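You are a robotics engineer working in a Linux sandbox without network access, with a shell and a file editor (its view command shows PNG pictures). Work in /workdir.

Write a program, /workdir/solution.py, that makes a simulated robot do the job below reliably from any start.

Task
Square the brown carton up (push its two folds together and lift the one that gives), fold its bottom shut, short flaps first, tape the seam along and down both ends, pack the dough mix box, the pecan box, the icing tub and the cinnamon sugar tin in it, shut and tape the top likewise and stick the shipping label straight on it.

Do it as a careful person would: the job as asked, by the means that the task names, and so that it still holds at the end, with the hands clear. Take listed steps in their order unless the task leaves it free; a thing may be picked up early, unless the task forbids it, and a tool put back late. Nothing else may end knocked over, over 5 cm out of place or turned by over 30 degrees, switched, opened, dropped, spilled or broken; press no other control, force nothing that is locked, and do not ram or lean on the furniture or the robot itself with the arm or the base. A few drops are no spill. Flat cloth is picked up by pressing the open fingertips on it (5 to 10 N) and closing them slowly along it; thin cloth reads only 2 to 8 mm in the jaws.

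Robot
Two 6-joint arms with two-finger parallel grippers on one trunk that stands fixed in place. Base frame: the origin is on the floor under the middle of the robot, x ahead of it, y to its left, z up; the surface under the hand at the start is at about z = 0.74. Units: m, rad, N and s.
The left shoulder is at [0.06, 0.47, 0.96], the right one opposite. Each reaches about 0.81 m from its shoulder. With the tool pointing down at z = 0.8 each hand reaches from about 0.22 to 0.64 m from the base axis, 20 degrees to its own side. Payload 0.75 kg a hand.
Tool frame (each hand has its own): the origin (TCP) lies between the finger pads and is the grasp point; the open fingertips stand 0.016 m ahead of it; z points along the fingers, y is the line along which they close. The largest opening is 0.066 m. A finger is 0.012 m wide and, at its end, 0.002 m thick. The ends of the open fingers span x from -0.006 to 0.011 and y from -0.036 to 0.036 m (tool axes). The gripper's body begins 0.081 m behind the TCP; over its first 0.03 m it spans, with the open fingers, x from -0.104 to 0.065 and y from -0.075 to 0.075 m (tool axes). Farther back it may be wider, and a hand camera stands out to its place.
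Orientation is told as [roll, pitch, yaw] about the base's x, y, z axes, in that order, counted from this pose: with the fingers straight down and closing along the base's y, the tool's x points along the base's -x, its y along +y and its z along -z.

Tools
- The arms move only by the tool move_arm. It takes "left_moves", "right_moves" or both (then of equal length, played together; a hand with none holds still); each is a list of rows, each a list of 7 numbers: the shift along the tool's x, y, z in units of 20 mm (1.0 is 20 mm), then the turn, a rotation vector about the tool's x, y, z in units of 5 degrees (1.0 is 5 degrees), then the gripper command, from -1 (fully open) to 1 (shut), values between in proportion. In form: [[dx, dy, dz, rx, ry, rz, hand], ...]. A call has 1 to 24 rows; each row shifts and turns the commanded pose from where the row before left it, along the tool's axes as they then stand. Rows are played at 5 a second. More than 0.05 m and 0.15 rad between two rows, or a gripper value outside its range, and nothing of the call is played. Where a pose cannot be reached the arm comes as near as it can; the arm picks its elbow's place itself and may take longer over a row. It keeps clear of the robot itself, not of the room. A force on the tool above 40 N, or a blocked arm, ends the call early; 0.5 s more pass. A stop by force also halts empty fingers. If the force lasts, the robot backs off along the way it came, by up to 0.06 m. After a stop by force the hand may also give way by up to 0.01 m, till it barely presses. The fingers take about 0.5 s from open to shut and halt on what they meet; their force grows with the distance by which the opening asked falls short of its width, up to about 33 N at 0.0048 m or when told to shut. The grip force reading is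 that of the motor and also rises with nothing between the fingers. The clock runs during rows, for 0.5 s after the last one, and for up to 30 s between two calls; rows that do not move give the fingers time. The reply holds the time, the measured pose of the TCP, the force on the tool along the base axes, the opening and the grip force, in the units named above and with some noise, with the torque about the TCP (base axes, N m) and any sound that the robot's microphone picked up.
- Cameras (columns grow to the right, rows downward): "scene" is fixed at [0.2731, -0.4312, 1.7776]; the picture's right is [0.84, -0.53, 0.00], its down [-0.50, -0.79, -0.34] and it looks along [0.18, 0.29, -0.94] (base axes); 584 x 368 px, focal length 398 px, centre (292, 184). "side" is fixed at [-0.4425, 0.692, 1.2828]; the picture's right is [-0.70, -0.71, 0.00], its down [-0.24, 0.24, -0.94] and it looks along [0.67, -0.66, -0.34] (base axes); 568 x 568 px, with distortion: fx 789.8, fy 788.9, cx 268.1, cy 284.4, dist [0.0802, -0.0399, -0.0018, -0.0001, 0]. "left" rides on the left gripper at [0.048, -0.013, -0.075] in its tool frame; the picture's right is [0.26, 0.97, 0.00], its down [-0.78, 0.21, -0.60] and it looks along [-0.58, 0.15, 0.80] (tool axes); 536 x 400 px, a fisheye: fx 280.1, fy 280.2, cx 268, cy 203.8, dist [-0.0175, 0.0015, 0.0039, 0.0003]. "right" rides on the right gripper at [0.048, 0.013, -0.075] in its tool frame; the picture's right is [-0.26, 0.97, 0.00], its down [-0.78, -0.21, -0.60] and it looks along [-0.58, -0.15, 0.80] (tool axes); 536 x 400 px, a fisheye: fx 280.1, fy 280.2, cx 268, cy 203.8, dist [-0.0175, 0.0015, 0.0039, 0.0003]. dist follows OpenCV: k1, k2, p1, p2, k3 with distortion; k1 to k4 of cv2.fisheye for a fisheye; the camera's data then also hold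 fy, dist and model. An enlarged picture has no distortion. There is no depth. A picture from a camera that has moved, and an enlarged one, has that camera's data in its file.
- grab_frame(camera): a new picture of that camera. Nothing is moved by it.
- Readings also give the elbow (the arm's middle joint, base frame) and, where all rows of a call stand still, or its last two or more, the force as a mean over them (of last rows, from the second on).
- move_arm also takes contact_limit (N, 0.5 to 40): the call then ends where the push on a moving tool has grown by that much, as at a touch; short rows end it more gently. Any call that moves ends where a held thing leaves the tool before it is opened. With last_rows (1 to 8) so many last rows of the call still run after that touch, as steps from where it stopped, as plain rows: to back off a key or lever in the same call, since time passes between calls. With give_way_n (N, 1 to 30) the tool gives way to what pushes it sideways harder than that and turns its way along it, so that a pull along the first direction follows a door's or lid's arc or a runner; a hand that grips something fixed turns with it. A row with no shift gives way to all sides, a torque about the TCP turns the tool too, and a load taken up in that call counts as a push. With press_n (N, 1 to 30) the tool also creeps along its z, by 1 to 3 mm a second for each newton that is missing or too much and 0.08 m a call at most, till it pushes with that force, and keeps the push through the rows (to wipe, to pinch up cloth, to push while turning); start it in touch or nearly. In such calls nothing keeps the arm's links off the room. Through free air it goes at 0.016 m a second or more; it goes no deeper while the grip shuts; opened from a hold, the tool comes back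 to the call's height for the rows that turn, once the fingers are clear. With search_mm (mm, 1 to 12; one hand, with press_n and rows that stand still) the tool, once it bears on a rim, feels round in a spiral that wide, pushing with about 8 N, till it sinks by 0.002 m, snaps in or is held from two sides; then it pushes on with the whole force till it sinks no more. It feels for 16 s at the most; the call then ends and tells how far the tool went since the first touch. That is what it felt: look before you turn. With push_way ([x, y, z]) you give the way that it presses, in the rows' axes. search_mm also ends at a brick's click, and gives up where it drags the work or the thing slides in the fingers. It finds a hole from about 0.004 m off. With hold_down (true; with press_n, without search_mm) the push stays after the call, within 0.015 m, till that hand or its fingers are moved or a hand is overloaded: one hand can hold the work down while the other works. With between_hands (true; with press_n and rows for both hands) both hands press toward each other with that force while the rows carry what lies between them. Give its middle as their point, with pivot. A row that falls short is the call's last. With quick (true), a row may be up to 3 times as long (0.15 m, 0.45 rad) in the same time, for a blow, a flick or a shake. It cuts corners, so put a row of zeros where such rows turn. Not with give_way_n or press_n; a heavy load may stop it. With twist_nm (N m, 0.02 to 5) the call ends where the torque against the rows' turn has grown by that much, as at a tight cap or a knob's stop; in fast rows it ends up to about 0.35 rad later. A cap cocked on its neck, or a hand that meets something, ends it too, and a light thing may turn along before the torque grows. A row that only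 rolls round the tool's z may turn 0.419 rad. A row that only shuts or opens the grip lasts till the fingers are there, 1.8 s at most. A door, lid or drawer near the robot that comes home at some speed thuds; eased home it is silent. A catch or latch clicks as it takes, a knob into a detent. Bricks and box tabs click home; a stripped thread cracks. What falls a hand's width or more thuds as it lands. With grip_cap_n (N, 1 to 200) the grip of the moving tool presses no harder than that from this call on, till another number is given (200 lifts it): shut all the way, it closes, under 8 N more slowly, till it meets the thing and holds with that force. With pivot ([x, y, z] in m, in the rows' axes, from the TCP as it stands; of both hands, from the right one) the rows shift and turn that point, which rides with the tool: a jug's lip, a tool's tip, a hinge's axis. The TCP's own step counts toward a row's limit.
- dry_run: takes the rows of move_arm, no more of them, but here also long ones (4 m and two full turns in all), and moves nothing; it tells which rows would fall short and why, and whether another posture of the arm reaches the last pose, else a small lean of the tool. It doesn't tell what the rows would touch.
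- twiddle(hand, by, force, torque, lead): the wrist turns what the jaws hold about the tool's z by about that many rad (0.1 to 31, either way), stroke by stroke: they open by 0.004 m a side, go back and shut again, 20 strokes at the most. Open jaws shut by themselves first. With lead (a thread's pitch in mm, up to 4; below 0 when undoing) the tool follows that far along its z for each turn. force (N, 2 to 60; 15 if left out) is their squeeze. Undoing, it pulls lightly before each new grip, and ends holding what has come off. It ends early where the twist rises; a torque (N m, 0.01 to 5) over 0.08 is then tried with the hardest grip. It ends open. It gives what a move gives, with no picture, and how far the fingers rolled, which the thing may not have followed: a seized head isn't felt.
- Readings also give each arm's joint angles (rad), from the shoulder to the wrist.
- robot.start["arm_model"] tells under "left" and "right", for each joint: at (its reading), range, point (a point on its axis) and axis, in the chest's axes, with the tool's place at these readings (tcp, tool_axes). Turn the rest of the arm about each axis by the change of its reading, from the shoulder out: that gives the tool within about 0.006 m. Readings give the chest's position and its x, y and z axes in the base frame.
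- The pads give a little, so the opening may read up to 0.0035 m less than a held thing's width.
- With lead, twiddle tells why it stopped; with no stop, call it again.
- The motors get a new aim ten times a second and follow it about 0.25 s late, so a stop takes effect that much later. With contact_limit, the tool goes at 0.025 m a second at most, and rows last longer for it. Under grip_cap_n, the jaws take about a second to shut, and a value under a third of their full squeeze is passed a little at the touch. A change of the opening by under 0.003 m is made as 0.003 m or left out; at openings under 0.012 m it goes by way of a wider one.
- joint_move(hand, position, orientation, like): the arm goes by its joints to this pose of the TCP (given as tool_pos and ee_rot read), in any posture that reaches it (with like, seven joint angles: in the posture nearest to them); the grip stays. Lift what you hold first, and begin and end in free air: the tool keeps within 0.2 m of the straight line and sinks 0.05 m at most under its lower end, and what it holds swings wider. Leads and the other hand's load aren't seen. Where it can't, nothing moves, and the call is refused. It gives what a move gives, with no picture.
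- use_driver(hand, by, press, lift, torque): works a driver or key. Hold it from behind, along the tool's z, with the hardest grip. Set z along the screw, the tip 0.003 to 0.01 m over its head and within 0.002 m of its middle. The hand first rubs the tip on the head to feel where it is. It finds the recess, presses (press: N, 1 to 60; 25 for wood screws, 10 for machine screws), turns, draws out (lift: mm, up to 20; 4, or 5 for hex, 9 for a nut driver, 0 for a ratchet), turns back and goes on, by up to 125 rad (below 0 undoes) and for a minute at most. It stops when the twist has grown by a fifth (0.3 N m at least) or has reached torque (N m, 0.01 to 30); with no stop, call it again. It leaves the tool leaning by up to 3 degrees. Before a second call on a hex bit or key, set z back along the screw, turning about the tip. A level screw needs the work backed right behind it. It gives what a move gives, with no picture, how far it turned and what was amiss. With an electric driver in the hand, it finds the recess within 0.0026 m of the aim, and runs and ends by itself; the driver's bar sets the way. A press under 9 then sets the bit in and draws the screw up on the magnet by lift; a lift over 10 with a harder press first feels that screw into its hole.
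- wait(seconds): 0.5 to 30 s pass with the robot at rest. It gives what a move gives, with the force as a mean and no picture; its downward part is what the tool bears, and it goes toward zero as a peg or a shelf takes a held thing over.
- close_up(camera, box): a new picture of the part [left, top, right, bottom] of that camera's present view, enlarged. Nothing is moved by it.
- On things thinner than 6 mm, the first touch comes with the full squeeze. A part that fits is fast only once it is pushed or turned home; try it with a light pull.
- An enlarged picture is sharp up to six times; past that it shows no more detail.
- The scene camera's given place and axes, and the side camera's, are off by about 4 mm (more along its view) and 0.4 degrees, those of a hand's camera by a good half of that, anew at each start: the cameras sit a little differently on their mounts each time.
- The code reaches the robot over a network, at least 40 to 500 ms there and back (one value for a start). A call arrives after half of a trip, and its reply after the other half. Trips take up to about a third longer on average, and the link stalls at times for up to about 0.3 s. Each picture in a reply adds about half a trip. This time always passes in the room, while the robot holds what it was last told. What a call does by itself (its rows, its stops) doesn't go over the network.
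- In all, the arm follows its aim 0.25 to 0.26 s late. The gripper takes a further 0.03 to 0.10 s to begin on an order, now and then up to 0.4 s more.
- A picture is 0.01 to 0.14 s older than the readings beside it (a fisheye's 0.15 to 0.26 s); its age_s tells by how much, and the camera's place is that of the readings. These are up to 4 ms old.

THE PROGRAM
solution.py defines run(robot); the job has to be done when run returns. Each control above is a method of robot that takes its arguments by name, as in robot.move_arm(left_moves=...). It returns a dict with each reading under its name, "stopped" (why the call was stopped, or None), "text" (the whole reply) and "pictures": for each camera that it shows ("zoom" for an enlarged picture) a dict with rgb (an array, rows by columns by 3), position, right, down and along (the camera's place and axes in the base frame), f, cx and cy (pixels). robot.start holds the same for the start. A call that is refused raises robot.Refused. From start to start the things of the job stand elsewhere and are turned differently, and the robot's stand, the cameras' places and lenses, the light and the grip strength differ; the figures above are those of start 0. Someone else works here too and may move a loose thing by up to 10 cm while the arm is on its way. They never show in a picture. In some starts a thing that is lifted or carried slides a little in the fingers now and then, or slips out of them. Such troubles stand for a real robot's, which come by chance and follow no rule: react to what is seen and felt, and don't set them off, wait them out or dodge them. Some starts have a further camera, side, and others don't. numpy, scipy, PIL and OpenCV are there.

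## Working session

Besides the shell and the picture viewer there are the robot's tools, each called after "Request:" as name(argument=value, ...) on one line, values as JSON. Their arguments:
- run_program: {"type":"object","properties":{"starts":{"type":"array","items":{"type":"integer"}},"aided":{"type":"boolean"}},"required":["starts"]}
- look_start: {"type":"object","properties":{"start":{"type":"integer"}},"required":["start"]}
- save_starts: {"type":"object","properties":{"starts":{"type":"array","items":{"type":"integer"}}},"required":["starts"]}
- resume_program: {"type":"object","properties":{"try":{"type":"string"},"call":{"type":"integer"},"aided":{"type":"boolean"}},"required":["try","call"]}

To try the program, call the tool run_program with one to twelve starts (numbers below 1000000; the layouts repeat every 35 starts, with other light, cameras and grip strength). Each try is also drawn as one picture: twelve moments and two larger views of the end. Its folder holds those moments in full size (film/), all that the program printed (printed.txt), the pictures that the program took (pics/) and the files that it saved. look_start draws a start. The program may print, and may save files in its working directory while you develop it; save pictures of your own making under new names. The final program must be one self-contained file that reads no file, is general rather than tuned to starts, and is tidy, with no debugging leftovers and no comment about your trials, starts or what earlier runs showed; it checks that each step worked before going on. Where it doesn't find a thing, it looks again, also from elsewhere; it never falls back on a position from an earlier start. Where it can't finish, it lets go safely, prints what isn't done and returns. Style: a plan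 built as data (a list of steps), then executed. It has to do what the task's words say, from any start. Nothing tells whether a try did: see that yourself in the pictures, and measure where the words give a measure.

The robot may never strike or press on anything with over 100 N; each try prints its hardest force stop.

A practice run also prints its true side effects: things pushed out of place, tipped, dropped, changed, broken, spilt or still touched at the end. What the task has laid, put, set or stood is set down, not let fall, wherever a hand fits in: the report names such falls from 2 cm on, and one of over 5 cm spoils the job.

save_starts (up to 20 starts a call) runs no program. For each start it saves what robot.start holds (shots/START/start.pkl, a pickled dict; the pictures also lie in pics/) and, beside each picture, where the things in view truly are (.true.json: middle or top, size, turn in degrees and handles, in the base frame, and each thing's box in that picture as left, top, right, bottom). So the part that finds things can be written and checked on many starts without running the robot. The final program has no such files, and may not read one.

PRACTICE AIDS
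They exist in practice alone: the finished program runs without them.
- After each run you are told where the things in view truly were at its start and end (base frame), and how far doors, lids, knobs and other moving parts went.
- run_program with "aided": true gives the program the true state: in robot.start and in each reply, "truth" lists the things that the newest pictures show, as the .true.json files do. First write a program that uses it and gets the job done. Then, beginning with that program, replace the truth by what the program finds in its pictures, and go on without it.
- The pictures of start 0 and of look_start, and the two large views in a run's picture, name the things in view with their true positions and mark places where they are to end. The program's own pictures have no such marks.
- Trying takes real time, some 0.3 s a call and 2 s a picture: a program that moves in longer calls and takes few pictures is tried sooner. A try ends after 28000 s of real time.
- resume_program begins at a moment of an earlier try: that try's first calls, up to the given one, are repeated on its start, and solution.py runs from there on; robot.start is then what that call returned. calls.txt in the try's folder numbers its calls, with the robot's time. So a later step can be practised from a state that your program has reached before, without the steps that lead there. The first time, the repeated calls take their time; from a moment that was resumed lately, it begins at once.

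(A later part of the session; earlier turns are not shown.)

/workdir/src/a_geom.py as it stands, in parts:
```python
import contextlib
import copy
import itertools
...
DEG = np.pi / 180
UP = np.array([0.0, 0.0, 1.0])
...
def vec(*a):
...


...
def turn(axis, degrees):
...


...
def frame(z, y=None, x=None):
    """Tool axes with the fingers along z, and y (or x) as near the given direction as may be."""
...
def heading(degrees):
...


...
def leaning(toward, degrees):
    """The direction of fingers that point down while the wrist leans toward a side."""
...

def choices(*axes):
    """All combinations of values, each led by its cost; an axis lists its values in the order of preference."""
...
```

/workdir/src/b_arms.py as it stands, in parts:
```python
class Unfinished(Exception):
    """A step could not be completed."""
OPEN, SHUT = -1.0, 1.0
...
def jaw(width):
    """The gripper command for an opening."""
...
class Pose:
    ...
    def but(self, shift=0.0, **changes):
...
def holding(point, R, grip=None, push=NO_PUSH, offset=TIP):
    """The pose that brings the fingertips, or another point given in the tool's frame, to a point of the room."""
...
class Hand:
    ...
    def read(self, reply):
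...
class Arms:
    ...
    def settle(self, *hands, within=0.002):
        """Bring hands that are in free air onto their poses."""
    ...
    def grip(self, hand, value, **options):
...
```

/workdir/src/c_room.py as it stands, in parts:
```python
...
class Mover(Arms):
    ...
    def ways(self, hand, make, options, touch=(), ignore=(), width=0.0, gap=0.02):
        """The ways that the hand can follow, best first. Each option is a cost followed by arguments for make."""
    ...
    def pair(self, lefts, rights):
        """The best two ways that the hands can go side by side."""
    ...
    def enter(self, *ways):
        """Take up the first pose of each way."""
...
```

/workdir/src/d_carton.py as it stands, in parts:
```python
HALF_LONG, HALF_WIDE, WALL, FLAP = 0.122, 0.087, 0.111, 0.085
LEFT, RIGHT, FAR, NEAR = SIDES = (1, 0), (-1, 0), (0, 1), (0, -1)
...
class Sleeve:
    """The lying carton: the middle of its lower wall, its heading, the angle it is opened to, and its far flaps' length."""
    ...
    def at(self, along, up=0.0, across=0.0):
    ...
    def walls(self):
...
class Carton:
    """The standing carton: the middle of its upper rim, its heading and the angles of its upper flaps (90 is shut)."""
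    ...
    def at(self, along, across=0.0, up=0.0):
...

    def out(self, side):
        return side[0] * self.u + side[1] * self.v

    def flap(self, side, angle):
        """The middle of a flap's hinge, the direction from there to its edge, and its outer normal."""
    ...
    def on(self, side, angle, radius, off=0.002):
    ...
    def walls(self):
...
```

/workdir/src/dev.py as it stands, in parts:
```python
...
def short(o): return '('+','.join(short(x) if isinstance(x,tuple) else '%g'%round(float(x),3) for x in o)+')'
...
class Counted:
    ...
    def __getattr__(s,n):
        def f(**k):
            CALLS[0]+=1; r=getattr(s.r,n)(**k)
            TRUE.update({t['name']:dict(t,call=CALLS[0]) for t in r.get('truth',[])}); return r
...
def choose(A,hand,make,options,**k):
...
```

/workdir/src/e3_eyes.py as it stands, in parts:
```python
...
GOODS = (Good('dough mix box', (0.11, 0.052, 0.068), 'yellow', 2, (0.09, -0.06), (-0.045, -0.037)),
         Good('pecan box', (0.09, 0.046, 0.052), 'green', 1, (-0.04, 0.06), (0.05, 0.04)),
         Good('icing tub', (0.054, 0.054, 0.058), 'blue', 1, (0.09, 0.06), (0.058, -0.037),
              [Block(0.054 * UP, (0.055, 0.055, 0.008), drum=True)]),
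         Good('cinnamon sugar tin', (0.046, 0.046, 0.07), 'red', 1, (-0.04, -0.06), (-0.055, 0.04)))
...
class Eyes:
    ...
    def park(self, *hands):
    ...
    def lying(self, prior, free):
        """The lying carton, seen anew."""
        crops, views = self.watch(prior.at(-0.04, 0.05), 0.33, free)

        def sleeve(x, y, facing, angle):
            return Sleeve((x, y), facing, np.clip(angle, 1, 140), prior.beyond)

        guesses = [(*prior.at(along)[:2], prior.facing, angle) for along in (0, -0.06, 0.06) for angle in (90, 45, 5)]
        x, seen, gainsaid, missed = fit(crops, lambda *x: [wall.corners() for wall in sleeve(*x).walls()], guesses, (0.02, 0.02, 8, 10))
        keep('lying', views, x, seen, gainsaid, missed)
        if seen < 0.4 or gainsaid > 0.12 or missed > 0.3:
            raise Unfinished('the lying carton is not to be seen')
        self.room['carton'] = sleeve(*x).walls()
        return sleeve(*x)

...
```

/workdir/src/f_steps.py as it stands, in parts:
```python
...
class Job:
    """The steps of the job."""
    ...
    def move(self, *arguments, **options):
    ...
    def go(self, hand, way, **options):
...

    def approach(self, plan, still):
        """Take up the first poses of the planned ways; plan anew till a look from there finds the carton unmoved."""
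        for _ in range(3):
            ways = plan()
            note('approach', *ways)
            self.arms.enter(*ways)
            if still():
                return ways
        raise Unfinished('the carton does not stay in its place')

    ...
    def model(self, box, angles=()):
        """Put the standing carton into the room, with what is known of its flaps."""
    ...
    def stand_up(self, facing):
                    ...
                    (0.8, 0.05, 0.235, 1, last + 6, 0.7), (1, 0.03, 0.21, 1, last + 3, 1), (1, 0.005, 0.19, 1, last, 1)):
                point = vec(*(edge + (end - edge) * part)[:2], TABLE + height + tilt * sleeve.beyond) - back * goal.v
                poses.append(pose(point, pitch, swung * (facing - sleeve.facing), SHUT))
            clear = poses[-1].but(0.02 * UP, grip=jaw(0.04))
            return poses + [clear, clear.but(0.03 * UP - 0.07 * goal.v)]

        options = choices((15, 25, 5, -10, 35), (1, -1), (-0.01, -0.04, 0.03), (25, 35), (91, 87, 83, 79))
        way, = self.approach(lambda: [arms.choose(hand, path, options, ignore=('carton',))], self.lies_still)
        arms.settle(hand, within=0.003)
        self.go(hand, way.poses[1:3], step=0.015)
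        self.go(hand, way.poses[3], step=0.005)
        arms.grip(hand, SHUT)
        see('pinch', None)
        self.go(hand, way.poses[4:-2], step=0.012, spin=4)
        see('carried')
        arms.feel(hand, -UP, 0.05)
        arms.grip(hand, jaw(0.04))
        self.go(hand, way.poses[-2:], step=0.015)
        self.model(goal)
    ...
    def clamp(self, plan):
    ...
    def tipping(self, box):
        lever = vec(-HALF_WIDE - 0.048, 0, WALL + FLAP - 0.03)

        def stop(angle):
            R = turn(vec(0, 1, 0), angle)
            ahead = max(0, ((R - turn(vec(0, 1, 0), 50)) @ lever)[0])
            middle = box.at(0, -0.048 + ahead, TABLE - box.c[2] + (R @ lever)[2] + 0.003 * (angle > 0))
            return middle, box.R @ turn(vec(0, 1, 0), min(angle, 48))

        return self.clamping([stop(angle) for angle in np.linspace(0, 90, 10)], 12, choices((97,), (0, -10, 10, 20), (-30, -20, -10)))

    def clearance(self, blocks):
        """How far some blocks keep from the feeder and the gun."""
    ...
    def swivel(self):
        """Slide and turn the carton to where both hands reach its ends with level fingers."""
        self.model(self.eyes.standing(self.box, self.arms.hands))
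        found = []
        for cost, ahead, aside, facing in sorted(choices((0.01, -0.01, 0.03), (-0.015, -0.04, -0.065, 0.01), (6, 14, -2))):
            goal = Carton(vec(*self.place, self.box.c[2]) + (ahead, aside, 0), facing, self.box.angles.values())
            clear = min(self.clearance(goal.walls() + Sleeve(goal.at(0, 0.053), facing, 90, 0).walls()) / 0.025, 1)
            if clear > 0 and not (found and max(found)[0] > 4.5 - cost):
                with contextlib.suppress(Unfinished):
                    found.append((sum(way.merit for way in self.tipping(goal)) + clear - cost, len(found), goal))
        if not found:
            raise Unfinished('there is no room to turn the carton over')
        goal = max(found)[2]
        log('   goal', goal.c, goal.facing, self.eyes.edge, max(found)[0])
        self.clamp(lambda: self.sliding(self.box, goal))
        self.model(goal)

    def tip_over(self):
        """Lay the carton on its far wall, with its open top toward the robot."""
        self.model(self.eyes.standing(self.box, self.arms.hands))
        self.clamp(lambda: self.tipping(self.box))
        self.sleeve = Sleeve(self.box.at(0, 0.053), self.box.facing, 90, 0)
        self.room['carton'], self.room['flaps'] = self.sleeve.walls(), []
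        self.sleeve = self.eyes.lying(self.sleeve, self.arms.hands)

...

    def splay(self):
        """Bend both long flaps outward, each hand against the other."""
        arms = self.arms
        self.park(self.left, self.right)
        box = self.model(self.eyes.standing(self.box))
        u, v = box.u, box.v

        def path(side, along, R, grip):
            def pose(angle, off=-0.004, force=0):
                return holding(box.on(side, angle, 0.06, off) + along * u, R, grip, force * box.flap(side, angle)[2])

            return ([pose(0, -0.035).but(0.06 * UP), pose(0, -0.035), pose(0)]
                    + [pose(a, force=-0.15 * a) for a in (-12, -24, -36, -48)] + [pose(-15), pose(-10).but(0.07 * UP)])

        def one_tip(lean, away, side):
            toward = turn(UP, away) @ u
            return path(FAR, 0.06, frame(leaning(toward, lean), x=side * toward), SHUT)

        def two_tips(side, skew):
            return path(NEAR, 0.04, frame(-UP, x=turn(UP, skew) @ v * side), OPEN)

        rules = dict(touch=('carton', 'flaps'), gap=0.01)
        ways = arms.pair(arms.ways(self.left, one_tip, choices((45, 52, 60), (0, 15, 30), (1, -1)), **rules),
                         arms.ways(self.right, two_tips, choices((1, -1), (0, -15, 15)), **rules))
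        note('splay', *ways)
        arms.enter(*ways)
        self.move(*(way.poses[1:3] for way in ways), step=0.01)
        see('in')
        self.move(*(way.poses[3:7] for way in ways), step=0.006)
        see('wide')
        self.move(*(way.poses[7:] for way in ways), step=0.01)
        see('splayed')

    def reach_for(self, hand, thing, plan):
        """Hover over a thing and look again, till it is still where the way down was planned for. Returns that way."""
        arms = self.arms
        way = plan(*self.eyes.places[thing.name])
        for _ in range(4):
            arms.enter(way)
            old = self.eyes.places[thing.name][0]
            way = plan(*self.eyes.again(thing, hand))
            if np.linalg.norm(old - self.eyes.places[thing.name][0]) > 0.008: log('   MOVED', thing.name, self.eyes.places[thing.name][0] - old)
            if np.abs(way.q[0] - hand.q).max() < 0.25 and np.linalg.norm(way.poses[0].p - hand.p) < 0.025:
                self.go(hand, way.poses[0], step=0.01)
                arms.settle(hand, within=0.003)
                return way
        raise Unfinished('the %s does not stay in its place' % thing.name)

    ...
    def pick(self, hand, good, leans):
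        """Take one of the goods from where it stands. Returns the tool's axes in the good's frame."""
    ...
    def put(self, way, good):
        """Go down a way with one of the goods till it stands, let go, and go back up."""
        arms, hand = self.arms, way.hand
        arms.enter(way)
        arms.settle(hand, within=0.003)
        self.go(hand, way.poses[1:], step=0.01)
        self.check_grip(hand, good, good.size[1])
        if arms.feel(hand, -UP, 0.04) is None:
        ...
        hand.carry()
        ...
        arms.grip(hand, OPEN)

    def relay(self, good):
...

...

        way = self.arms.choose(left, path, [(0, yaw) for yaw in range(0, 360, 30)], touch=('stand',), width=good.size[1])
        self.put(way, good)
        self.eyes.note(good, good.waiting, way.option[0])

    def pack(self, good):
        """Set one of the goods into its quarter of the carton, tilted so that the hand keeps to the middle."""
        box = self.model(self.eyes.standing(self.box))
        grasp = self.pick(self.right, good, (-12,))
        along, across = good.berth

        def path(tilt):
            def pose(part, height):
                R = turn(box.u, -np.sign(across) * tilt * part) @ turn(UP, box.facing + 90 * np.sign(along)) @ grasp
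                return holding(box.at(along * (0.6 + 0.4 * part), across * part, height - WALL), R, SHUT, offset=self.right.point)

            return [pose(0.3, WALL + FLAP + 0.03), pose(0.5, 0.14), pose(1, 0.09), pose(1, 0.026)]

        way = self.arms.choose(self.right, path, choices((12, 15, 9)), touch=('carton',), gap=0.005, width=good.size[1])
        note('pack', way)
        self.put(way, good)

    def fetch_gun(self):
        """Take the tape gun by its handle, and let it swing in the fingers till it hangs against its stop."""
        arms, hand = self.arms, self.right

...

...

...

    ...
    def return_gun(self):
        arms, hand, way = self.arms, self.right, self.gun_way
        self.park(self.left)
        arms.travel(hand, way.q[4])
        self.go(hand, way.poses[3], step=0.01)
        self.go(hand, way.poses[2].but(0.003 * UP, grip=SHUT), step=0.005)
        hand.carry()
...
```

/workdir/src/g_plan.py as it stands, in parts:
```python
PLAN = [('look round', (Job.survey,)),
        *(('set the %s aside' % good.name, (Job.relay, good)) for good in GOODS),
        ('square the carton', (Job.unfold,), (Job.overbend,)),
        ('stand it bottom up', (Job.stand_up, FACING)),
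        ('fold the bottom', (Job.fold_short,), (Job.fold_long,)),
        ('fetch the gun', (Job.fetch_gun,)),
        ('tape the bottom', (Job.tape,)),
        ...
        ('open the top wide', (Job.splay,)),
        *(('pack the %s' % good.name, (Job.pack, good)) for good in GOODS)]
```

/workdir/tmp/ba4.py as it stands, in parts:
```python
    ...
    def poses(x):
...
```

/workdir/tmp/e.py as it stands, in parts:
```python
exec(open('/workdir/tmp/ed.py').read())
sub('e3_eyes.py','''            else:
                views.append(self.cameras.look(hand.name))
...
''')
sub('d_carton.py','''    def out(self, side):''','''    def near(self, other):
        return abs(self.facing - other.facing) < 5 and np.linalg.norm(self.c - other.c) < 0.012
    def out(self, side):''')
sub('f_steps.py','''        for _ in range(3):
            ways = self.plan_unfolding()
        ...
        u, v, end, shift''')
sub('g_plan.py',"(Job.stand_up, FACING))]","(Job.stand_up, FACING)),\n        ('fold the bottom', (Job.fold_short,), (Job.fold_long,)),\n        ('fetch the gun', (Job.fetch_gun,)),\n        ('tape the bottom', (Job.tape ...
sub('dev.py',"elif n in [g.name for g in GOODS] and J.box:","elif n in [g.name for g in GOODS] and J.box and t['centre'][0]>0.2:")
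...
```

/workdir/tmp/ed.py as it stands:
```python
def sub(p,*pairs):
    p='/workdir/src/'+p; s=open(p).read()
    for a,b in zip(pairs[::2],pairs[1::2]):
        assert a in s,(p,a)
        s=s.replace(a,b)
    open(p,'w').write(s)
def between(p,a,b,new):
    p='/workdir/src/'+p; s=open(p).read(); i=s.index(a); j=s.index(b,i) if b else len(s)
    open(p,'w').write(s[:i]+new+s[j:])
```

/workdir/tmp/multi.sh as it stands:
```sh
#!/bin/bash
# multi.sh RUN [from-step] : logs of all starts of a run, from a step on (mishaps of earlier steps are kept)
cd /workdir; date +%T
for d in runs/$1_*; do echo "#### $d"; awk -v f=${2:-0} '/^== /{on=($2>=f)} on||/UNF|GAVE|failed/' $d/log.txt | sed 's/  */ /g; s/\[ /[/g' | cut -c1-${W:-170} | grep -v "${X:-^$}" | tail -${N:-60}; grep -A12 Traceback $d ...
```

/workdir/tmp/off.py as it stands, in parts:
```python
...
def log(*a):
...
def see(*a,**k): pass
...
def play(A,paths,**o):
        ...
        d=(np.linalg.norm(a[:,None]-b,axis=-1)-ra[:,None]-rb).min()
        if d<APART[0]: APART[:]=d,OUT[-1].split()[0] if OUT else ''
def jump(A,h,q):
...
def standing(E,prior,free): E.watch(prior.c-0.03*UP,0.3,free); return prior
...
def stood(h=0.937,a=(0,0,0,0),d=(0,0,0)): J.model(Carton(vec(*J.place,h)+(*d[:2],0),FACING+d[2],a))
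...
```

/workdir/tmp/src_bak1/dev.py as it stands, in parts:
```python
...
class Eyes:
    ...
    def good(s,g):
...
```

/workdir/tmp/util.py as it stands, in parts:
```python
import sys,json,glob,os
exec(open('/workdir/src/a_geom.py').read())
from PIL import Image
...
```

```bash
cd /workdir; cat > tmp/scan.py <<'E'
stood(0.937,(90,)*4)
import re
OPT=[(0,97,a,r) for a in (0,-10,10,-20,20) for r in range(-180,180,15)]
def ch(hand,make,options,**k):
    w=J.arms.ways(hand,make,[(abs(o[2])*0.006,)+o[1:] for o in OPT],**k)
    return '%s%.1f'%(short(w[0].option[1:]),w[0].merit) if w else '-'
J.arms.choose=ch
for x in (0.39,0.43,0.47):
  for y in (-0.11,-0.14,-0.17,-0.2):
    print(x,y,*['| %d %s %s'%(f,*J.tipping(Carton((x,y,0.937),f,(90,)*4))) for f in (-10,0,10,20)])
E
S='[13]' python3 tmp/off.py "$(cat tmp/scan.py)"
```

```text
0.39 -0.11 | -10 (10,45)1.9 (0,75)2.0 | 0 (0,165)2.0 (0,-120)2.0 | 10 (0,75)2.0 (0,-135)2.0 | 20 (-20,-90)1.8 (-10,-135)1.9
0.39 -0.14 | -10 (10,-120)1.9 (0,-105)2.0 | 0 (0,30)2.0 (0,-120)2.0 | 10 (0,75)1.9 (0,-135)2.0 | 20 (-20,-90)1.7 (-10,-135)1.9
0.39 -0.17 | -10 (20,60)1.8 (0,-135)2.0 | 0 (10,105)1.9 (0,-135)2.0 | 10 (0,30)1.9 (0,-150)2.0 | 20 (0,0)1.6 (-10,-150)1.9
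0.39 -0.2 | -10 (20,-120)1.8 (0,-135)2.0 | 0 (10,105)1.9 (0,-135)2.0 | 10 (0,30)1.8 (-10,165)1.9 | 20 (0,0)1.6 (-10,-165)1.9
0.43 -0.11 | -10 (20,150)1.8 (0,165)2.0 | 0 (10,45)1.9 (0,-120)2.0 | 10 (0,45)2.0 (-10,-120)1.9 | 20 (-10,30)1.8 (-20,-135)1.8
0.43 -0.14 | -10 (20,-120)1.8 (0,-105)2.0 | 0 (10,45)1.9 (0,-135)2.0 | 10 (0,30)2.0 (-10,-135)1.9 | 20 (0,0)1.6 (-20,-135)1.8
0.43 -0.17 | -10 (20,-120)1.6 (0,-120)2.0 | 0 (10,-135)1.9 (0,-135)2.0 | 10 (0,30)1.9 (-10,-135)1.9 | 20 (0,0)1.6 (-20,-135)1.9
0.43 -0.2 | -10 (20,-120)1.3 (0,-120)2.0 | 0 (10,-120)1.6 (-10,-120)1.9 | 10 (0,-105)1.8 (-20,-135)1.9 | 20 (0,0)1.6 (-20,-150)1.9
0.47 -0.11 | -10 (20,0)1.3 (0,60)2.0 | 0 (20,150)1.8 (0,-120)2.0 | 10 (10,45)1.9 (-10,-135)1.9 | 20 (-10,-90)1.9 (-20,-135)1.7
0.47 -0.14 | -10 (20,0)1.0 (0,-120)2.0 | 0 (20,150)1.8 (0,-135)2.0 | 10 (10,45)1.9 (-10,-135)1.9 | 20 (-10,-90)1.8 (-20,-135)1.7
0.47 -0.17 | -10 (20,-15)0.9 (0,-120)2.0 | 0 (20,-120)1.8 (0,0)1.9 | 10 (10,45)1.9 (-10,-135)1.9 | 20 (0,0)1.6 (-20,-135)1.7
0.47 -0.2 | -10 - (-10,-105)1.9 | 0 (20,-120)1.6 (-10,0)1.9 | 10 (10,45)1.8 (-20,-135)1.8 | 20 (0,-60)1.6 (-20,-135)1.7
13  |9000  10s
```

```bash
cd /workdir; python3 - <<'E'
exec(open('/workdir/tmp/ed.py').read())
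between('f_steps.py',"        found = []\n        for cost, ahead","        self.clamp(lambda: self.sliding",'''        goals = [Carton(vec(*self.place, self.box.c[2]) + (0.01, aside, 0), 6, self.box.angles.values()) for aside in (0, -0.025, -0.05)]
        goal = max(goals, key=lambda goal: min(0.025, self.clearance(goal.walls() + goal.tipped().walls())))
        log('   goal', goal.c, self.clearance(goal.walls() + goal.tipped().walls()))
''')
sub('f_steps.py',"choices((97,), (0, -10, 10, 20), (-30, -20, -10)))","\n                             [(0.01 * abs(away), 97, away, roll) for away in (0, -10, 10) for roll in range(-180, 180, 15)])",
"np.linspace(0, 90, 10)], 12, \n","np.linspace(0, 90, 10)], 12,\n",
"Sleeve(self.box.at(0, 0.053), self.box.facing, 90, 0)","self.box.tipped()")
sub('d_carton.py',"    def out(self, side):",'''    def tipped(self):
        """The shut carton, once it is laid on its far wall."""
        return Sleeve(self.at(0, 0.053), self.facing, 90, 0)

    def out(self, side):''')
sub('a_geom.py',"import contextlib\n","")
E
tmp/b.sh 0 0; GOAL=1 S='[0,5,7,10,12,13,19,27,30,31]' W=330 python3 tmp/off.py 'stood(0.937,(90,)*4,(0.02,0,5)); J.swivel(); J.tip_over(); J.stand_up(46)' | sed 's/approach//g';  PRE='ATTEMPTS=1; globals().update(locals())' tmp/b.sh 11 13 103
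```

```text
0    goal [ 0.4   -0.2    0.937] 0.03918265953127389  (40,0,0)2.0,(40,-20,0)1.9  (97,0,-135)1.8,(97,0,30)2.0  (15,1,-0.01,35,91)1.9 |66  1s
5    goal [ 0.431 -0.175  0.937] 0.15256474274202297  (40,0,0)2.0,(40,-40,0)1.8  (97,10,45)1.8,(97,0,30)2.0  (-10,1,-0.01,25,91)1.8 |18  1s
7    goal [ 0.446 -0.175  0.937] 0.1615094549626755  (40,0,0)2.0,(40,-40,0)1.8  (97,10,45)1.8,(97,0,-135)1.9  (5,1,-0.01,25,87)1.7 |51  1s
10    goal [ 0.4   -0.2    0.937] 0.04487739366965437  (40,0,0)2.0,(40,-20,0)1.9  (97,0,-135)1.7,(97,0,30)2.0  (15,1,-0.01,35,91)1.9 |66  1s
12    goal [ 0.4   -0.175  0.937] 0.08012438550859789  (40,0,0)2.0,(40,-20,0)1.9  (97,10,-120)1.6,(97,0,30)2.0  (15,1,-0.01,35,91)1.9 |73  1s
13    goal [ 0.4   -0.175  0.937] 0.12164284982763691  (40,0,0)2.0,(40,-20,0)1.9  (97,0,45)1.9,(97,0,30)2.0  (15,1,-0.01,35,91)1.9 |73  1s
19    goal [ 0.4124 -0.175   0.937 ] 0.13660877245272762  (40,0,0)2.0,(32,-20,0)1.8  (97,0,-105)1.9,(97,0,30)2.0  (15,1,-0.01,35,91)1.9 |73  1s
27    goal [ 0.44  -0.175  0.937] 0.09864147901664716  (40,0,0)2.0,(40,-40,0)1.8  (97,10,75)1.8,(97,-10,0)1.7  (5,1,-0.01,25,87)1.8 |51  1s
30    goal [ 0.4331 -0.175   0.937 ] 0.10124219201082071  (40,0,0)2.0,(40,-40,0)1.8  (97,10,75)1.8,(97,0,30)2.0  (-10,1,-0.01,25,91)1.8 |18  1s
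31    goal [ 0.425 -0.175  0.937] 0.02668432089017405  (40,0,0)2.0,(40,-40,0)1.8  (97,10,60)1.8,(97,0,30)2.0  (5,1,-0.01,25,91)1.8 |51  1s
resume runs/103_start13 call 523
```

```bash
cd /workdir; sed 's/  */ /g' runs/087*/log.txt | cut -c1-170 | head -12; sed 's/  */ /g' runs/088*/log.txt | cut -c1-190 | head -50
```

```text
 lying [0.465, -0.17, 0.915] -90.0 180
T1 r (15, 1, -0.01, 25, 91) m1.96 q[ 76 -11 136 -85 53 34]
pinch #353 |r e[2 0 5] F[ 0 2 -4] w4 BOX471,-170,918/y-90/t177 Fb90 Ft-15 cin337,292,-157/0 dou397,391,-158/0 ici333,458,-163/0 lb90 lw92 pec269,357,-166/0 rb90
carried #356 |r e[-1 1 -1] F[-8 -2 0] w2 BOX484,-311,811/y-86/t91
stood #362 |r e[ 1 -3 0] F[12 5 0] w40 BOX485,-313,797/y-87/t90
 box [ 0.3979 -0.314 0.851 ] 3 [0, 0.3, -1.2, 1.1] top 0.853
 (62, 20) fl0 room 0.05@0 q5 16@6 jump 0.26 gap 20@1 [] q[69 62 23 -3 33 4]
 (62, 20) fl1 room -0.03@0 q5 16@6 jump 0.26 gap 20@1 [] q[ 69 62 23 177 -33 -176]
 (62, 5) fl1 room -0.05@0 q5 16@6 jump 0.27 gap 24@1 [] q[ 65 68 11 -157 -43 154]
 (62, 5) fl0 room -0.05@0 q5 16@6 jump 0.27 gap 24@1 [] q[ 65 68 11 23 43 -26]
UNF the left hand has no free way within its reach
 box [ 0.402 -0.1859 0.851 ] 49 [0, 0.4, 0, 1.1] top 0.853
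splay l (45, 0, -1) m1.89 q[ 66 36 63 -26 42 -142] | r (1, 15) m1.74 q[ 44 6 96 0 77 161]
in #380 |l e[-14 -10 3] F[ 4 -19 -1] w0 |r e[2 3 1] F[12 11 1] w66 BOX460,-125,798/y-41/t90 Fb90 Ft-9 Kb90 Kt-12 cin353,281,-71/0 dou418,377,-72/0 ici357,448,-77/0 lb90 lw92 pec289,350,-80/0
wide #382 |l e[-12 -15 17] F[ -4 -12 11] w0 |r e[4 2 4] F[10 11 3] w66 BOX451,-133,797/y-55/t90 Ft-27 Kt-50 lt-3
splayed #384 |l e[ 0 2 -4] F[ 2 -2 -6] w0 |r e[-1 -1 1] F[ 0 0 -7] w66 BOX453,-133,797/y-57/t90 Ft-11 Kt-23
pick l (15, 180) m1.98 q[ 5 3 124 19 48 -79]
grasp #393 |r e[0 0 4] F[ 2 1 -4] w66 dou421,376,-72/0
relay l (0,) m1.97 q[ 81 24 68 15 91 -99]
down #400 |l e[ 1 -1 0] F[ 0 -2 2] w52 |r e[0 0 6] F[ 3 1 -2] w66 dou-78,364,29/2 lb90 pec288,349,-80/0 rb90
0.013594026209364132
let go #409 |l e[ 0 -1 3] F[ 0 1 -5] w62 |r e[0 0 6] F[ 2 2 -2] w66 dou-79,365,16/0
 box [ 0.3782 -0.1773 0.851 ] 34 [-1.4, 0.4, -11.0, -22.6] top 0.853
pick r (-12, 0) m1.97 q[80 24 76 12 83 80]
grasp #423 |r e[ 0 -2 0] F[ 0 -3 6] w52 Fb90 cin283,343,-71/0 dou-153,316,16/0 ici243,505,-77/0 pec202,392,-80/0
pack r (12,) m1.94 q[ 45 16 75 -11 95 -80]
down #431 |r e[0 1 0] F[2 3 2] w52 dou-22,-39,-51/9 rb90
0.014859764778424645
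let go #440 |r e[0 0 2] F[ 6 6 -4] w62 BOX452,-133,798/y-57/t90 dou-27,-40,-68/6
pick l (15, 180) m1.98 q[ 30 1 131 17 38 -56]
grasp #448 |r e[-2 -1 2] F[ 4 3 -2] w66 dou-30,-43,-70/0 lw92 pec207,391,-80/0
relay l (30,) m1.98 q[ 82 18 79 14 77 -71]
down #456 |l e[-1 -1 1] F[ 0 -2 2] w45 |r e[-2 -1 5] F[ 0 1 -3] w66 Kb90 pec-152,312,21/1 rb90
0.013197719231464263
let go #465 |l e[-2 0 3] F[ 0 1 -4] w56 |r e[-2 -1 6] F[ 2 1 -2] w66 pec-152,314,8/0
 box [ 0.3778 -0.1777 0.851 ] 33 [-1.4, 0.4, -11.0, -22.6] top 0.853
pick r (-12, 180) m1.98 q[ 95 18 87 -12 70 -112]
grasp #477 |r e[ 7 4 16] F[ 1 -14 20] w0 Fb90 cin281,345,-71/0 dou-29,-43,-70/0 ici241,506,-77/0 lb90 pec-152,319,9/12
pack r (12,) m1.93 q[41 14 82 12 80 96]
down #483 |r e[0 2 1] F[2 1 5] w0 pec-153,312,8/0 rb90
None
let go #499 |r e[-2 1 0] F[-4 -4 6] w56 BOX453,-133,797/y-57/t90 dou-37,-48,-70/0
pick l (15, 180) m1.97 q[ 6 -10 143 21 44 -84]
grasp #508 |r e[-1 0 4] F[ 2 1 -3] w66 BOX453,-133,798/y-57/t90 Kt-22 dou-38,-48,-70/0 ici245,505,-77/0
relay l (0,) m1.98 q[ 81 24 70 15 89 -99]
down #516 |l e[-1 -5 22] F[ 1 -1 23] w53 |r e[-1 1 6] F[ 2 2 -2] w66 Fb90 ici-158,308,61/0 pec-153,312,6/0
0.021195685686607162
let go #527 |l e[-2 -8 21] F[ 1 -7 9] w64 |r e[-1 0 6] F[ 2 2 -1] w66 ici-158,313,63/5 pec-152,315,8/5
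 box [ 0.3789 -0.178 0.851 ] 33 [-1.4, 0.4, -11.0, -22.5] top 0.853
pick r (-12, 0) m1.99 q[81 23 69 12 90 79]
grasp #543 |r e[-5 6 19] F[ 1 0 23] w0 Kb90 cin280,346,-71/0 dou-39,-47,-70/0 ici-148,345,59/8 pec-153,317,8/7
pack r (12,) m1.99 q[41 15 78 12 88 98]
down #548 |r e[1 2 2] F[2 2 4] w0 ici-150,371,8/89 pec-153,313,8/0 rb90
None
let go #564 |r e[0 2 0] F[3 2 5] w64 
pick l (15, 240) m1.98 q[ 32 9 116 -6 40 20]
grasp #572 |r e[ 1 -1 3] F[ 4 4 -2] w64 cin281,347,-71/1
relay l (90,) m1.98 q[87 12 85 1 68 -3]
down #579 |l e[ 0 -6 16] F[ 0 -3 19] w43 |r e[ 1 -1 4] F[ 3 4 -1] w64 Kb90 cin-157,312,67/1 lb90 pec-153,313,7/1
0.03137331075570733
let go #594 |l e[-4 -9 19] F[-1 -8 7] w56 |r e[ 1 -1 6] F[3 1 0] w64 cin-156,311,68/0 pec-153,313,7/0
```

Request:
resume_program(try="103_start13", call=523, aided=true)

```text
start 13: the program ran to its end; ended at 929 s after 108 calls; force stops 0; side effects: kit mix is still touched; kit pecans is still touched; kit icing is still touched; kit sugar is still touched; picture: runs/104_start13/film.png
truly, at the start (base frame, m): brown carton middle [0.442, -0.15, 0.742], turned -77.0 degrees; dough mix box middle [0.39, 0.265, 0.779], turned 5.0 degrees; brown carton inside top [0.394, -0.161, 0.828], turned -77.0 degrees; pecan box middle [0.489, 0.177, 0.771], turned 5.0 degrees; icing tub middle [0.369, 0.174, 0.774], turned 2.0 degrees; cinnamon sugar tin middle [0.505, 0.27, 0.78], turned 2.0 degrees; shipping label middle [0.599, 0.118, 0.815], turned -87.0 degrees; packing board middle [0.435, 0.221, 0.742], turned 2.0 degrees; brown carton left bottom flap middle [0.342, -0.138, 0.749], turned to 0.0 degrees (shut 90.0, open 0.0); brown carton front bottom flap middle [0.346, -0.173, 0.742], turned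 to 0.0 degrees (shut 90.0, open 0.0); brown carton left wall middle [0.434, -0.116, 0.749], turned to 2.0 degrees (shut 90.0, open 0.0); label feeder middle [0.625, 0.119, 0.777], turned -87.0 degrees; brown carton back bottom flap middle [0.385, -0.338, 0.752], turned to 0.0 degrees (shut 90.0, open 0.0); brown carton left top flap middle [0.526, -0.094, 0.749], turned to 0.0 degrees (shut 90.0, open 0.0); brown carton front top flap middle [0.538, -0.127, 0.742], turned to 0.0 degrees (shut 90.0, open 0.0); brown carton back wall middle [0.481, -0.315, 0.752], turned to 178.0 degrees (shut 90.0, open 0.0)
truly, at the end (base frame, m): brown carton middle [0.444, -0.12, 0.797], turned -44.0 degrees; dough mix box middle [0.089, -0.057, 0.867], turned -60.0 degrees; brown carton inside top [0.383, -0.182, 0.748], turned -44.0 degrees; pecan box middle [-0.042, 0.061, 0.859], turned -90.0 degrees; icing tub middle [0.087, 0.061, 0.862], turned -58.0 degrees; cinnamon sugar tin middle [-0.043, -0.058, 0.868], turned -118.0 degrees; shipping label middle [0.599, 0.118, 0.815], turned -87.0 degrees; brown carton front top flap middle [0.445, -0.119, 0.896], turned to -1.4 degrees (shut 90.0, open 0.0); brown carton back top flap middle [0.32, -0.237, 0.896], turned to 4.6 degrees (shut 90.0, open 0.0); brown carton right top flap middle [0.467, -0.264, 0.892], turned to 1.4 degrees (shut 90.0, open 0.0); brown carton left top flap middle [0.293, -0.093, 0.892], turned to -1.1 degrees (shut 90.0, open 0.0); brown carton back wall middle [0.318, -0.239, 0.798], turned to 87.9 degrees (shut 90.0, open 0.0); brown carton right wall middle [0.468, -0.265, 0.798], turned to 92.1 degrees (shut 90.0, open 0.0); brown carton left wall middle [0.294, -0.094, 0.798], turned to 92.1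 degrees (shut 90.0, open 0.0); brown carton front bottom flap middle [0.413, -0.151, 0.742], turned to 90.0 degrees (shut 90.0, open 0.0); brown carton right bottom flap middle [0.438, -0.233, 0.746], turned to 89.8 degrees (shut 90.0, open 0.0)
truly, parts that move: brown carton left bottom flap turns from 90 (shut) to 0 (open) degrees: 0 at the start, 0 to 90 on the way, 89.8 at the end; brown carton front bottom flap turns from 90 (shut) to 0 (open) degrees: 0 at the start, 0 to 90.3 on the way, 90 at the end; brown carton left wall turns from 90 (shut) to 0 (open) degrees: 2 at the start, 2 to 92.1 on the way, 92.1 at the end; brown carton back bottom flap turns from 90 (shut) to 0 (open) degrees: 0 at the start, 0 to 90.3 on the way, 90.1 at the end; brown carton left top flap turns from 90 (shut) to 0 (open) degrees: 0 at the start, -1.1 to 0 on the way, -1.1 at the end; brown carton front top flap turns from 90 (shut) to 0 (open) degrees: 0 at the start, -14.6 to 0.6 on the way, -1.4 at the end; brown carton back wall turns from 90 (shut) to 0 (open) degrees: 178 at the start, 87.9 to 178 on the way, 87.9 at the end; brown carton right bottom flap turns from 90 (shut) to 0 (open) degrees: 90 at the start, 89.8 to 90 on the way, 89.8 at the end
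```

```bash
cd /workdir; tmp/multi.sh 104 7
```

```text
20:10:00
#### runs/104_start13
== 11 swivel #523
 standing [0.84 0.423 -0.168 50.48 90. 90. 95. 93.04 ] [0.89 0.03 0.18] | true BOX362,-238,881/y-41/t90 Fb90 Kb90 lb90 lw92 rb90
 goal [0.4 -0.175 0.936] 0.12652394527109803
approach l (40,0,0) m1.99 | r (32,-20,0) m1.85
 standing [4.24 0.42 -0.17 49.52 90. 82. 95. 82.96] [0.84 0.04 0.12] | true BOX362,-238,881/y-41/t90 Fb90 Kb90 lb90 lw92 rb90
touch #549 |l e[-6 0 -4] F[-11 16 1] w0.0 |r e[5 -7 1] F[24 -1 0] w0.0 BOX365,-240,881/y-41/t90 Fb90 Kb90 lb90 lw92 rb90
led #551 |l e[0 4 -5] F[-12 17 0] w0.0 |r e[4 -8 0] F[11 -7 -1] w0.0 BOX313,-193,881/y-84/t90
== 12 tip over #552
 standing [6.36 0.4 -0.18 5.76 90. 90. 94.52 85.04] [0.93 0.03 0.17] | true BOX311,-189,881/y-85/t90 Fb90 Kb90 lb90 lw92 rb90
approach l (97,0,-150) m1.95 | r (97,0,30) m1.97
 standing [6.12 0.4 -0.175 4.72 94. 94. 110. 91.92 ] [0.93 0.03 0.14] | true BOX311,-189,881/y-85/t90 Fb90 Kb90 lb90 lw92 rb90
touch #583 |l e[2 1 0] F[-7 22 8] w0.0 |r e[2 -3 -1] F[8 -17 -10] w0.0 BOX314,-193,882/y-85/t90
led #586 |l e[-4 -3 1] F[-10 19 8] w0.0 |r e[4 -6 0] F[-7 -14 4] w0.0 BOX459,-183,918/y-82/t179
 lying [0.459 -0.168 9.76 86.9 ] [0.95 0.03 0.21] | true BOX455,-180,915/y-81/t180 Fb90 Kb90 Kt5 lb90 lw92 rb90
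== 13 stand it top up #603
approach r (5,1,-0.01,25,91) m1.84
 lying [0.459 -0.168 10.72 86.2 ] [0.92 0.03 0.15] | true BOX455,-180,915/y-81/t180 Fb90 Kb90 Kt5 lb90 lw92 rb90
pinch #614 |l e[0 -2 0] F[-1 2 0] w65.7 |r e[1 1 2] F[1 1 -6] w3.1 BOX463,-179,919/y-82/t176 Ft-15 Kt5
carried #618 |r e[0 -1 -2] F[-12 -10 -2] w2.3 BOX448,-117,827/y-44/t95 Ft-5
```

```bash
cd /workdir; python3 - <<'E'
exec(open('/workdir/tmp/ed.py').read())
between('f_steps.py',"    def splay(self):","    def reach_for",'''    def splay(self):
        """Bend both long flaps outward: the right hand pinches the near one, and the left pushes the far one against it."""
        arms, left, right, angles = self.arms, self.left, self.right, (-12, -24, -36, -46, -54, -40, -25)

        def one_tip(lean, away, side):
            def pose(angle, off=-0.004, force=0):
                return holding(box.on(FAR, angle, 0.064, off) + 0.04 * box.u, R, SHUT, force * box.flap(FAR, angle)[2])

            box = self.box
            toward = heading(box.facing + 90 + away)
            R = frame(leaning(toward, lean), x=side * toward)
            return ([pose(0, -0.035).but(0.06 * UP), pose(0, -0.035), pose(0, -0.012)]
                    + [pose(a, force=min(7, -0.3 * a) * (k < 5)) for k, a in enumerate(angles)] + [pose(-10).but(0.07 * UP)])

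        def pinch(side, lean):
            def pose(angle, back, grip):
                hinge, along, _ = box.flap(NEAR, angle)
                z = -along * np.cos(lean * DEG) + box.u * np.sin(lean * DEG)
                return holding(hinge + 0.045 * along + 0.04 * box.u - back * z, frame(z, x=side * box.u), grip)

            box, now = self.box, self.box.angles[NEAR]
            return ([pose(now, 0.09, jaw(0.05)), pose(now, 0.05, jaw(0.05)), pose(now, 0, jaw(0.05))]
                    + [pose(min(a, now), 0, SHUT) for a in angles] + [pose(-25, 0.09, jaw(0.03))])

        def plan():
            rules = dict(touch=('carton', 'flaps'), gap=0.01)
            return arms.pair(arms.ways(left, one_tip, choices((45, 52, 60), (0, 15, 30), (1, -1)), **rules),
                             arms.ways(right, pinch, choices((1, -1), (10, 20, 0, 30)), **rules))

        self.model(self.eyes.standing(self.box, arms.hands))
        ways = self.approach(plan, self.stands_still)
        self.move(*(way.poses[1:3] for way in ways), step=0.012)
        arms.grip(right, SHUT)
        see('in')
        self.move(*(way.poses[3:8] for way in ways), step=0.006, spin=3)
        see('wide')
        self.move(*(way.poses[8:10] for way in ways), step=0.01)
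        arms.grip(right, jaw(0.03))
        self.move(*(way.poses[10] for way in ways), step=0.015)
        self.model(self.box, {FAR: -25, NEAR: -25})
        box = self.model(self.eyes.standing(self.box, arms.hands))
        if max(box.angles[FAR], box.angles[NEAR]) > -12:
            raise Unfinished('the long flaps do not stay spread')

''')
between('f_steps.py',"    def pack(self","    def fetch_gun",'''    def pack(self, good):
        """Set one of the goods into its quarter of the carton, tilted so that the hand keeps to the middle."""
        hand, (along, across) = self.right, good.berth
        grasp = self.pick(hand, good, (-12,))

        def path(tilt):
            def pose(part, height):
                R = turn(box.u, -np.sign(across) * tilt * part) @ turn(UP, box.facing + 90 * np.sign(along)) @ grasp
                return holding(box.at(along * (0.6 + 0.4 * part), across * part, height - WALL), R, SHUT, offset=hand.point)

            box = self.box
            return [pose(0.3, WALL + FLAP + 0.03), pose(0.5, 0.14), pose(1, 0.09), pose(1, 0.026)]

        def plan():
            return [self.arms.choose(hand, path, choices((12, 15, 9)), touch=('carton',), gap=0.005, width=good.size[1])]

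        self.put(*self.approach(plan, self.stands_still), good)
        see('packed', 'scene')

''')
sub('f_steps.py',"""        arms, hand = self.arms, way.hand
        arms.enter(way)
""","""        arms, hand = self.arms, way.hand
""","        self.put(way, good)\n        self.eyes.note","        self.arms.enter(way)\n        self.put(way, good)\n        self.eyes.note")
sub('g_plan.py',"for good in GOODS)]","""for good in GOODS),
        ('fold the top', (Job.fold_short,), (Job.fold_long,)),
        ('fetch the gun', (Job.fetch_gun,)),
        ('tape the top', (Job.tape,)),
        ('return the gun', (Job.return_gun,))]""")
E
tmp/b.sh 0 0; WHY=1 S='[0,7,13,27,30]' W=1300 python3 tmp/off.py 'stood(0.851,(0,)*4,(-0.007,0,0)); J.splay(); [J.pack(g) for g in GOODS]; J.fold_short(); J.fold_long(); J.fetch_gun(); Arms.heard=property(lambda s:"rip",lambda s,v:None); J.tape(); J.return_gun()' | sed 's/approach//g'
```

```text
0  (45,0,1)1.9,(1,20)1.9  (12)2.0  (12)1.9  (12)2.0  (12)1.9  (8,12)2.0,(58)2.0 S3 (70,-1)1.4,(35,210)2.0,(50,0.045)2.0 gun (0,0,15)2.0 tape (48,45)2.0,(-4,-15,-62)1.9 |-48  3s
7  (45,0,1)1.9,(1,20)1.9  (12)2.0  (12)1.9  (12)2.0  (12)1.9  (8,12)2.0,(52)1.9 S3 (70,-1)1.4,(35,210)2.0,(50,0.045)2.0 gun (0,-6,15)1.9 tape (48,45)2.0,(-4,-15,-62)1.9 |-32  3s
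13  (45,0,1)1.9,(1,20)1.9  (12)2.0  (12)1.9  (12)2.0  (12)1.9  (8,12)2.0,(58)2.0 S3 (70,-1)1.4,(35,210)2.0,(50,0.045)2.0 gun (0,0,15)2.0 tape (48,45)2.0,(-4,-15,-62)1.9 |-48  3s
27  (45,0,1)1.9,(1,20)1.9  (12)2.0  (12)1.9  (12)2.0  (12)1.9  (8,12)2.0,(52)1.9 S3 (70,-1)1.4,(35,210)2.0,(50,0.045)2.0 gun (-14,-6,15)1.8 tape (48,45)2.0,(-4,-15,-62)1.9 |-35  3s
30  (45,0,1)1.9,(1,20)1.9  (12)2.0  (12)1.9  (12)2.0  (12)1.9  (8,12)2.0,(52)1.9 S3 (70,-1)1.4,(35,210)2.0,(50,0.045)2.0 gun (0,0,15)2.0 tape (48,45)2.0,(-4,-15,-62)1.9 |-36  3s
```

```bash
cd /workdir; sed -i "s/APART\[:\]=d,OUT\[-1\].split()\[0\] if OUT else ''/APART[:]=d,' '.join('%s:%d'%(f.name,f.lineno) for f in traceback.extract_stack()[2:5])/" tmp/off.py; for st in 'J.splay()' 'J.splay(); APART[0]=9; [J.pack(g) for g in GOODS]' 'J.splay(); APART[0]=9; J.fold_short(); J.fold_long()'; do S='[13]' W=10 python3 tmp/off.py "stood(0.851,(0,)*4,(-0.007,0,0)); $st"; done;  S='[13]' W=10 python3 tmp/off.py "stood(); J.fold_short(); J.fold_long()"
```

```text
13 approach ( |63 splay:1503 move:1119 move:332 0s
13 approach ( |-48 pack:1598 pick:1562 go:1124 2s
13 approach ( |22 fold_short:1403 go:1124 move:1119 1s
13 approach ( |22 fold_short:1403 go:1124 move:1119 0s
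```

```bash
cd /workdir; python3 - <<'E'
exec(open('/workdir/tmp/ed.py').read())
sub('e3_eyes.py',"if seen < 0.4 or gainsaid > 0.12","if seen < (0.4 if free else 0.15) or gainsaid > 0.12")
sub('f_steps.py',"        grasp = self.pick(hand, good, (-12,))\n","        self.park(self.left)\n        grasp = self.pick(hand, good, (-12,))\n",
"""        arms.settle(hand, within=0.003)
        self.go(hand, way.poses[1:3], step=0.015)
        self.go(hand, way.poses[3], step=0.005)""","""        self.park(self.left)
        arms.settle(hand, within=0.003)
        self.go(hand, way.poses[1:3], step=0.015)
        self.go(hand, way.poses[3], step=0.005)""")
E
tmp/b.sh 0 0;  S='[13]' W=10 python3 tmp/off.py "stood(0.851,(0,)*4,(-0.007,0,0)); J.splay(); [J.pack(g) for g in GOODS]"; PRE='ATTEMPTS=1; globals().update(locals())' tmp/b.sh 14 18 104
```

```text
13 approach ( |63 splay:1504 move:1119 move:332 1s
resume runs/104_start13 call 631
```

Request:
resume_program(try="104_start13", call=631, aided=true)

```text
refused: call: 1 to 630 in that try
```

```bash
cd /workdir; W=220 tmp/multi.sh 105 7
```

```text
20:13:10
#### runs/105_*awk: fatal: cannot open file `runs/105_*/log.txt' for reading: No such file or directory
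grep: runs/105_*/printed.txt: No such file or directory
```

```bash
cd /workdir; tail -4 runs/104_start13/calls.txt; grep -ci refus runs/104_start13/calls.txt; sed -n '521,526p' runs/104_start13/calls.txt;  sed -n '521,526p' runs/103_start13/calls.txt; python3 - <<'E'
exec(open('/workdir/tmp/ed.py').read())
sub('dev.py',"CALLS[0]+=1; r=getattr(s.r,n)(**k)","r=getattr(s.r,n)(**k); CALLS[0]+=1")
E
PRE='ATTEMPTS=1; globals().update(locals()); CALLS[0]=630' tmp/b.sh 14 18 104
```

```text
627 923.3 s move_arm
628 924.3 s move_arm
629 926.5 s move_arm
630 929.2 s move_arm
0
521 771.6 s wait
522 771.9 s grab_frame
523 772.2 s close_up
524 773.2 s joint_move
525 775.0 s joint_move
526 776.7 s joint_move
521 771.1 s wait
522 771.4 s grab_frame
523 771.7 s close_up
524 772.8 s joint_move
525 774.5 s joint_move
526 776.2 s joint_move
resume runs/104_start13 call 631
```

Request:
resume_program(try="104_start13", call=630, aided=true)

```text
start 13: the program ran to its end; ended at 947 s after 15 calls; force stops 0; side effects: kit mix is still touched; kit pecans is still touched; kit icing is still touched; kit sugar is still touched; picture: runs/105_start13/film.png
truly, at the start (base frame, m): brown carton middle [0.442, -0.15, 0.742], turned -77.0 degrees; dough mix box middle [0.39, 0.265, 0.779], turned 5.0 degrees; brown carton inside top [0.394, -0.161, 0.828], turned -77.0 degrees; pecan box middle [0.489, 0.177, 0.771], turned 5.0 degrees; icing tub middle [0.369, 0.174, 0.774], turned 2.0 degrees; cinnamon sugar tin middle [0.505, 0.27, 0.78], turned 2.0 degrees; shipping label middle [0.599, 0.118, 0.815], turned -87.0 degrees; packing board middle [0.435, 0.221, 0.742], turned 2.0 degrees; brown carton left bottom flap middle [0.342, -0.138, 0.749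], turned to 0.0 degrees (shut 90.0, open 0.0); brown carton front bottom flap middle [0.346, -0.173, 0.742], turned to 0.0 degrees (shut 90.0, open 0.0); brown carton left wall middle [0.434, -0.116, 0.749], turned to 2.0 degrees (shut 90.0, open 0.0); label feeder middle [0.625, 0.119, 0.777], turned -87.0 degrees; brown carton back bottom flap middle [0.385, -0.338, 0.752], turned to 0.0 degrees (shut 90.0, open 0.0); brown carton left top flap middle [0.526, -0.094, 0.749], turned to 0.0 degrees (shut 90.0, open 0.0); brown carton front top flap middle [0.538, -0.127, 0.742], turned to 0.0 degrees (shut 90.0, open 0.0); brown carton back wall middle [0.481, -0.315, 0.752], turned to 178.0 degrees (shut 90.0, open 0.0)
truly, at the end (base frame, m): brown carton middle [0.444, -0.119, 0.797], turned -45.0 degrees; dough mix box middle [0.089, -0.057, 0.867], turned -60.0 degrees; brown carton inside top [0.383, -0.181, 0.748], turned -45.0 degrees; pecan box middle [-0.042, 0.061, 0.859], turned -90.0 degrees; icing tub middle [0.087, 0.061, 0.862], turned -58.0 degrees; cinnamon sugar tin middle [-0.043, -0.058, 0.868], turned -118.0 degrees; shipping label middle [0.599, 0.118, 0.815], turned -87.0 degrees; brown carton left top flap middle [0.293, -0.093, 0.892], turned to -1.3 degrees (shut 90.0, open 0.0); brown carton back top flap middle [0.32, -0.236, 0.896], turned to 4.6 degrees (shut 90.0, open 0.0); brown carton left wall middle [0.294, -0.093, 0.798], turned to 92.1 degrees (shut 90.0, open 0.0); brown carton front top flap middle [0.444, -0.118, 0.896], turned to -1.3 degrees (shut 90.0, open 0.0); brown carton back wall middle [0.317, -0.238, 0.798], turned to 87.9 degrees (shut 90.0, open 0.0); brown carton right top flap middle [0.467, -0.263, 0.892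], turned to 1.3 degrees (shut 90.0, open 0.0); brown carton left bottom flap middle [0.323, -0.125, 0.746], turned to 89.8 degrees (shut 90.0, open 0.0); brown carton right wall middle [0.467, -0.264, 0.798], turned to 92.1 degrees (shut 90.0, open 0.0); brown carton back bottom flap middle [0.348, -0.208, 0.742], turned to 89.9 degrees (shut 90.0, open 0.0)
truly, parts that move: brown carton left bottom flap turns from 90 (shut) to 0 (open) degrees: 0 at the start, 0 to 90 on the way, 89.8 at the end; brown carton front bottom flap turns from 90 (shut) to 0 (open) degrees: 0 at the start, 0 to 90.3 on the way, 90 at the end; brown carton left wall turns from 90 (shut) to 0 (open) degrees: 2 at the start, 2 to 92.1 on the way, 92.1 at the end; brown carton back bottom flap turns from 90 (shut) to 0 (open) degrees: 0 at the start, 0 to 90.3 on the way, 89.9 at the end; brown carton left top flap turns from 90 (shut) to 0 (open) degrees: 0 at the start, -1.3 to 0 on the way, -1.3 at the end; brown carton front top flap turns from 90 (shut) to 0 (open) degrees: 0 at the start, -14.8 to 0.6 on the way, -1.3 at the end; brown carton back wall turns from 90 (shut) to 0 (open) degrees: 178 at the start, 87.9 to 178 on the way, 87.9 at the end; brown carton right wall turns from 90 (shut) to 0 (open) degrees: 92.1 at the start, 92.1 to 92.1 on the way, 92.1 at the end
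```

```bash
cd /workdir; W=220 tmp/multi.sh 105 7
```

```text
20:17:11
#### runs/105_start13
== 14 open the top wide #630
 standing [-3.72 0.385 -0.175 46.48 0.96 2.08 0.48 72. ] [0.96 0.02 0.2 ] | true BOX444,-119,797/y-45/t90 Fb90 Kb90 Kt5 lb90 lw92 rb90
UNF #643 the hands have no free way side by side @ splay:1503 approach:1129 plan:1499 pair:502
failed #645 |l e[-1 -1 1] F[-2 6 -1] w65.7 |r e[-1 -1 0] F[3 2 2] w66.0 BOX444,-119,797/y-45/t90 Fb90 Kb90 Kt5 lb90 lw92
GAVE UP open the top wide
```

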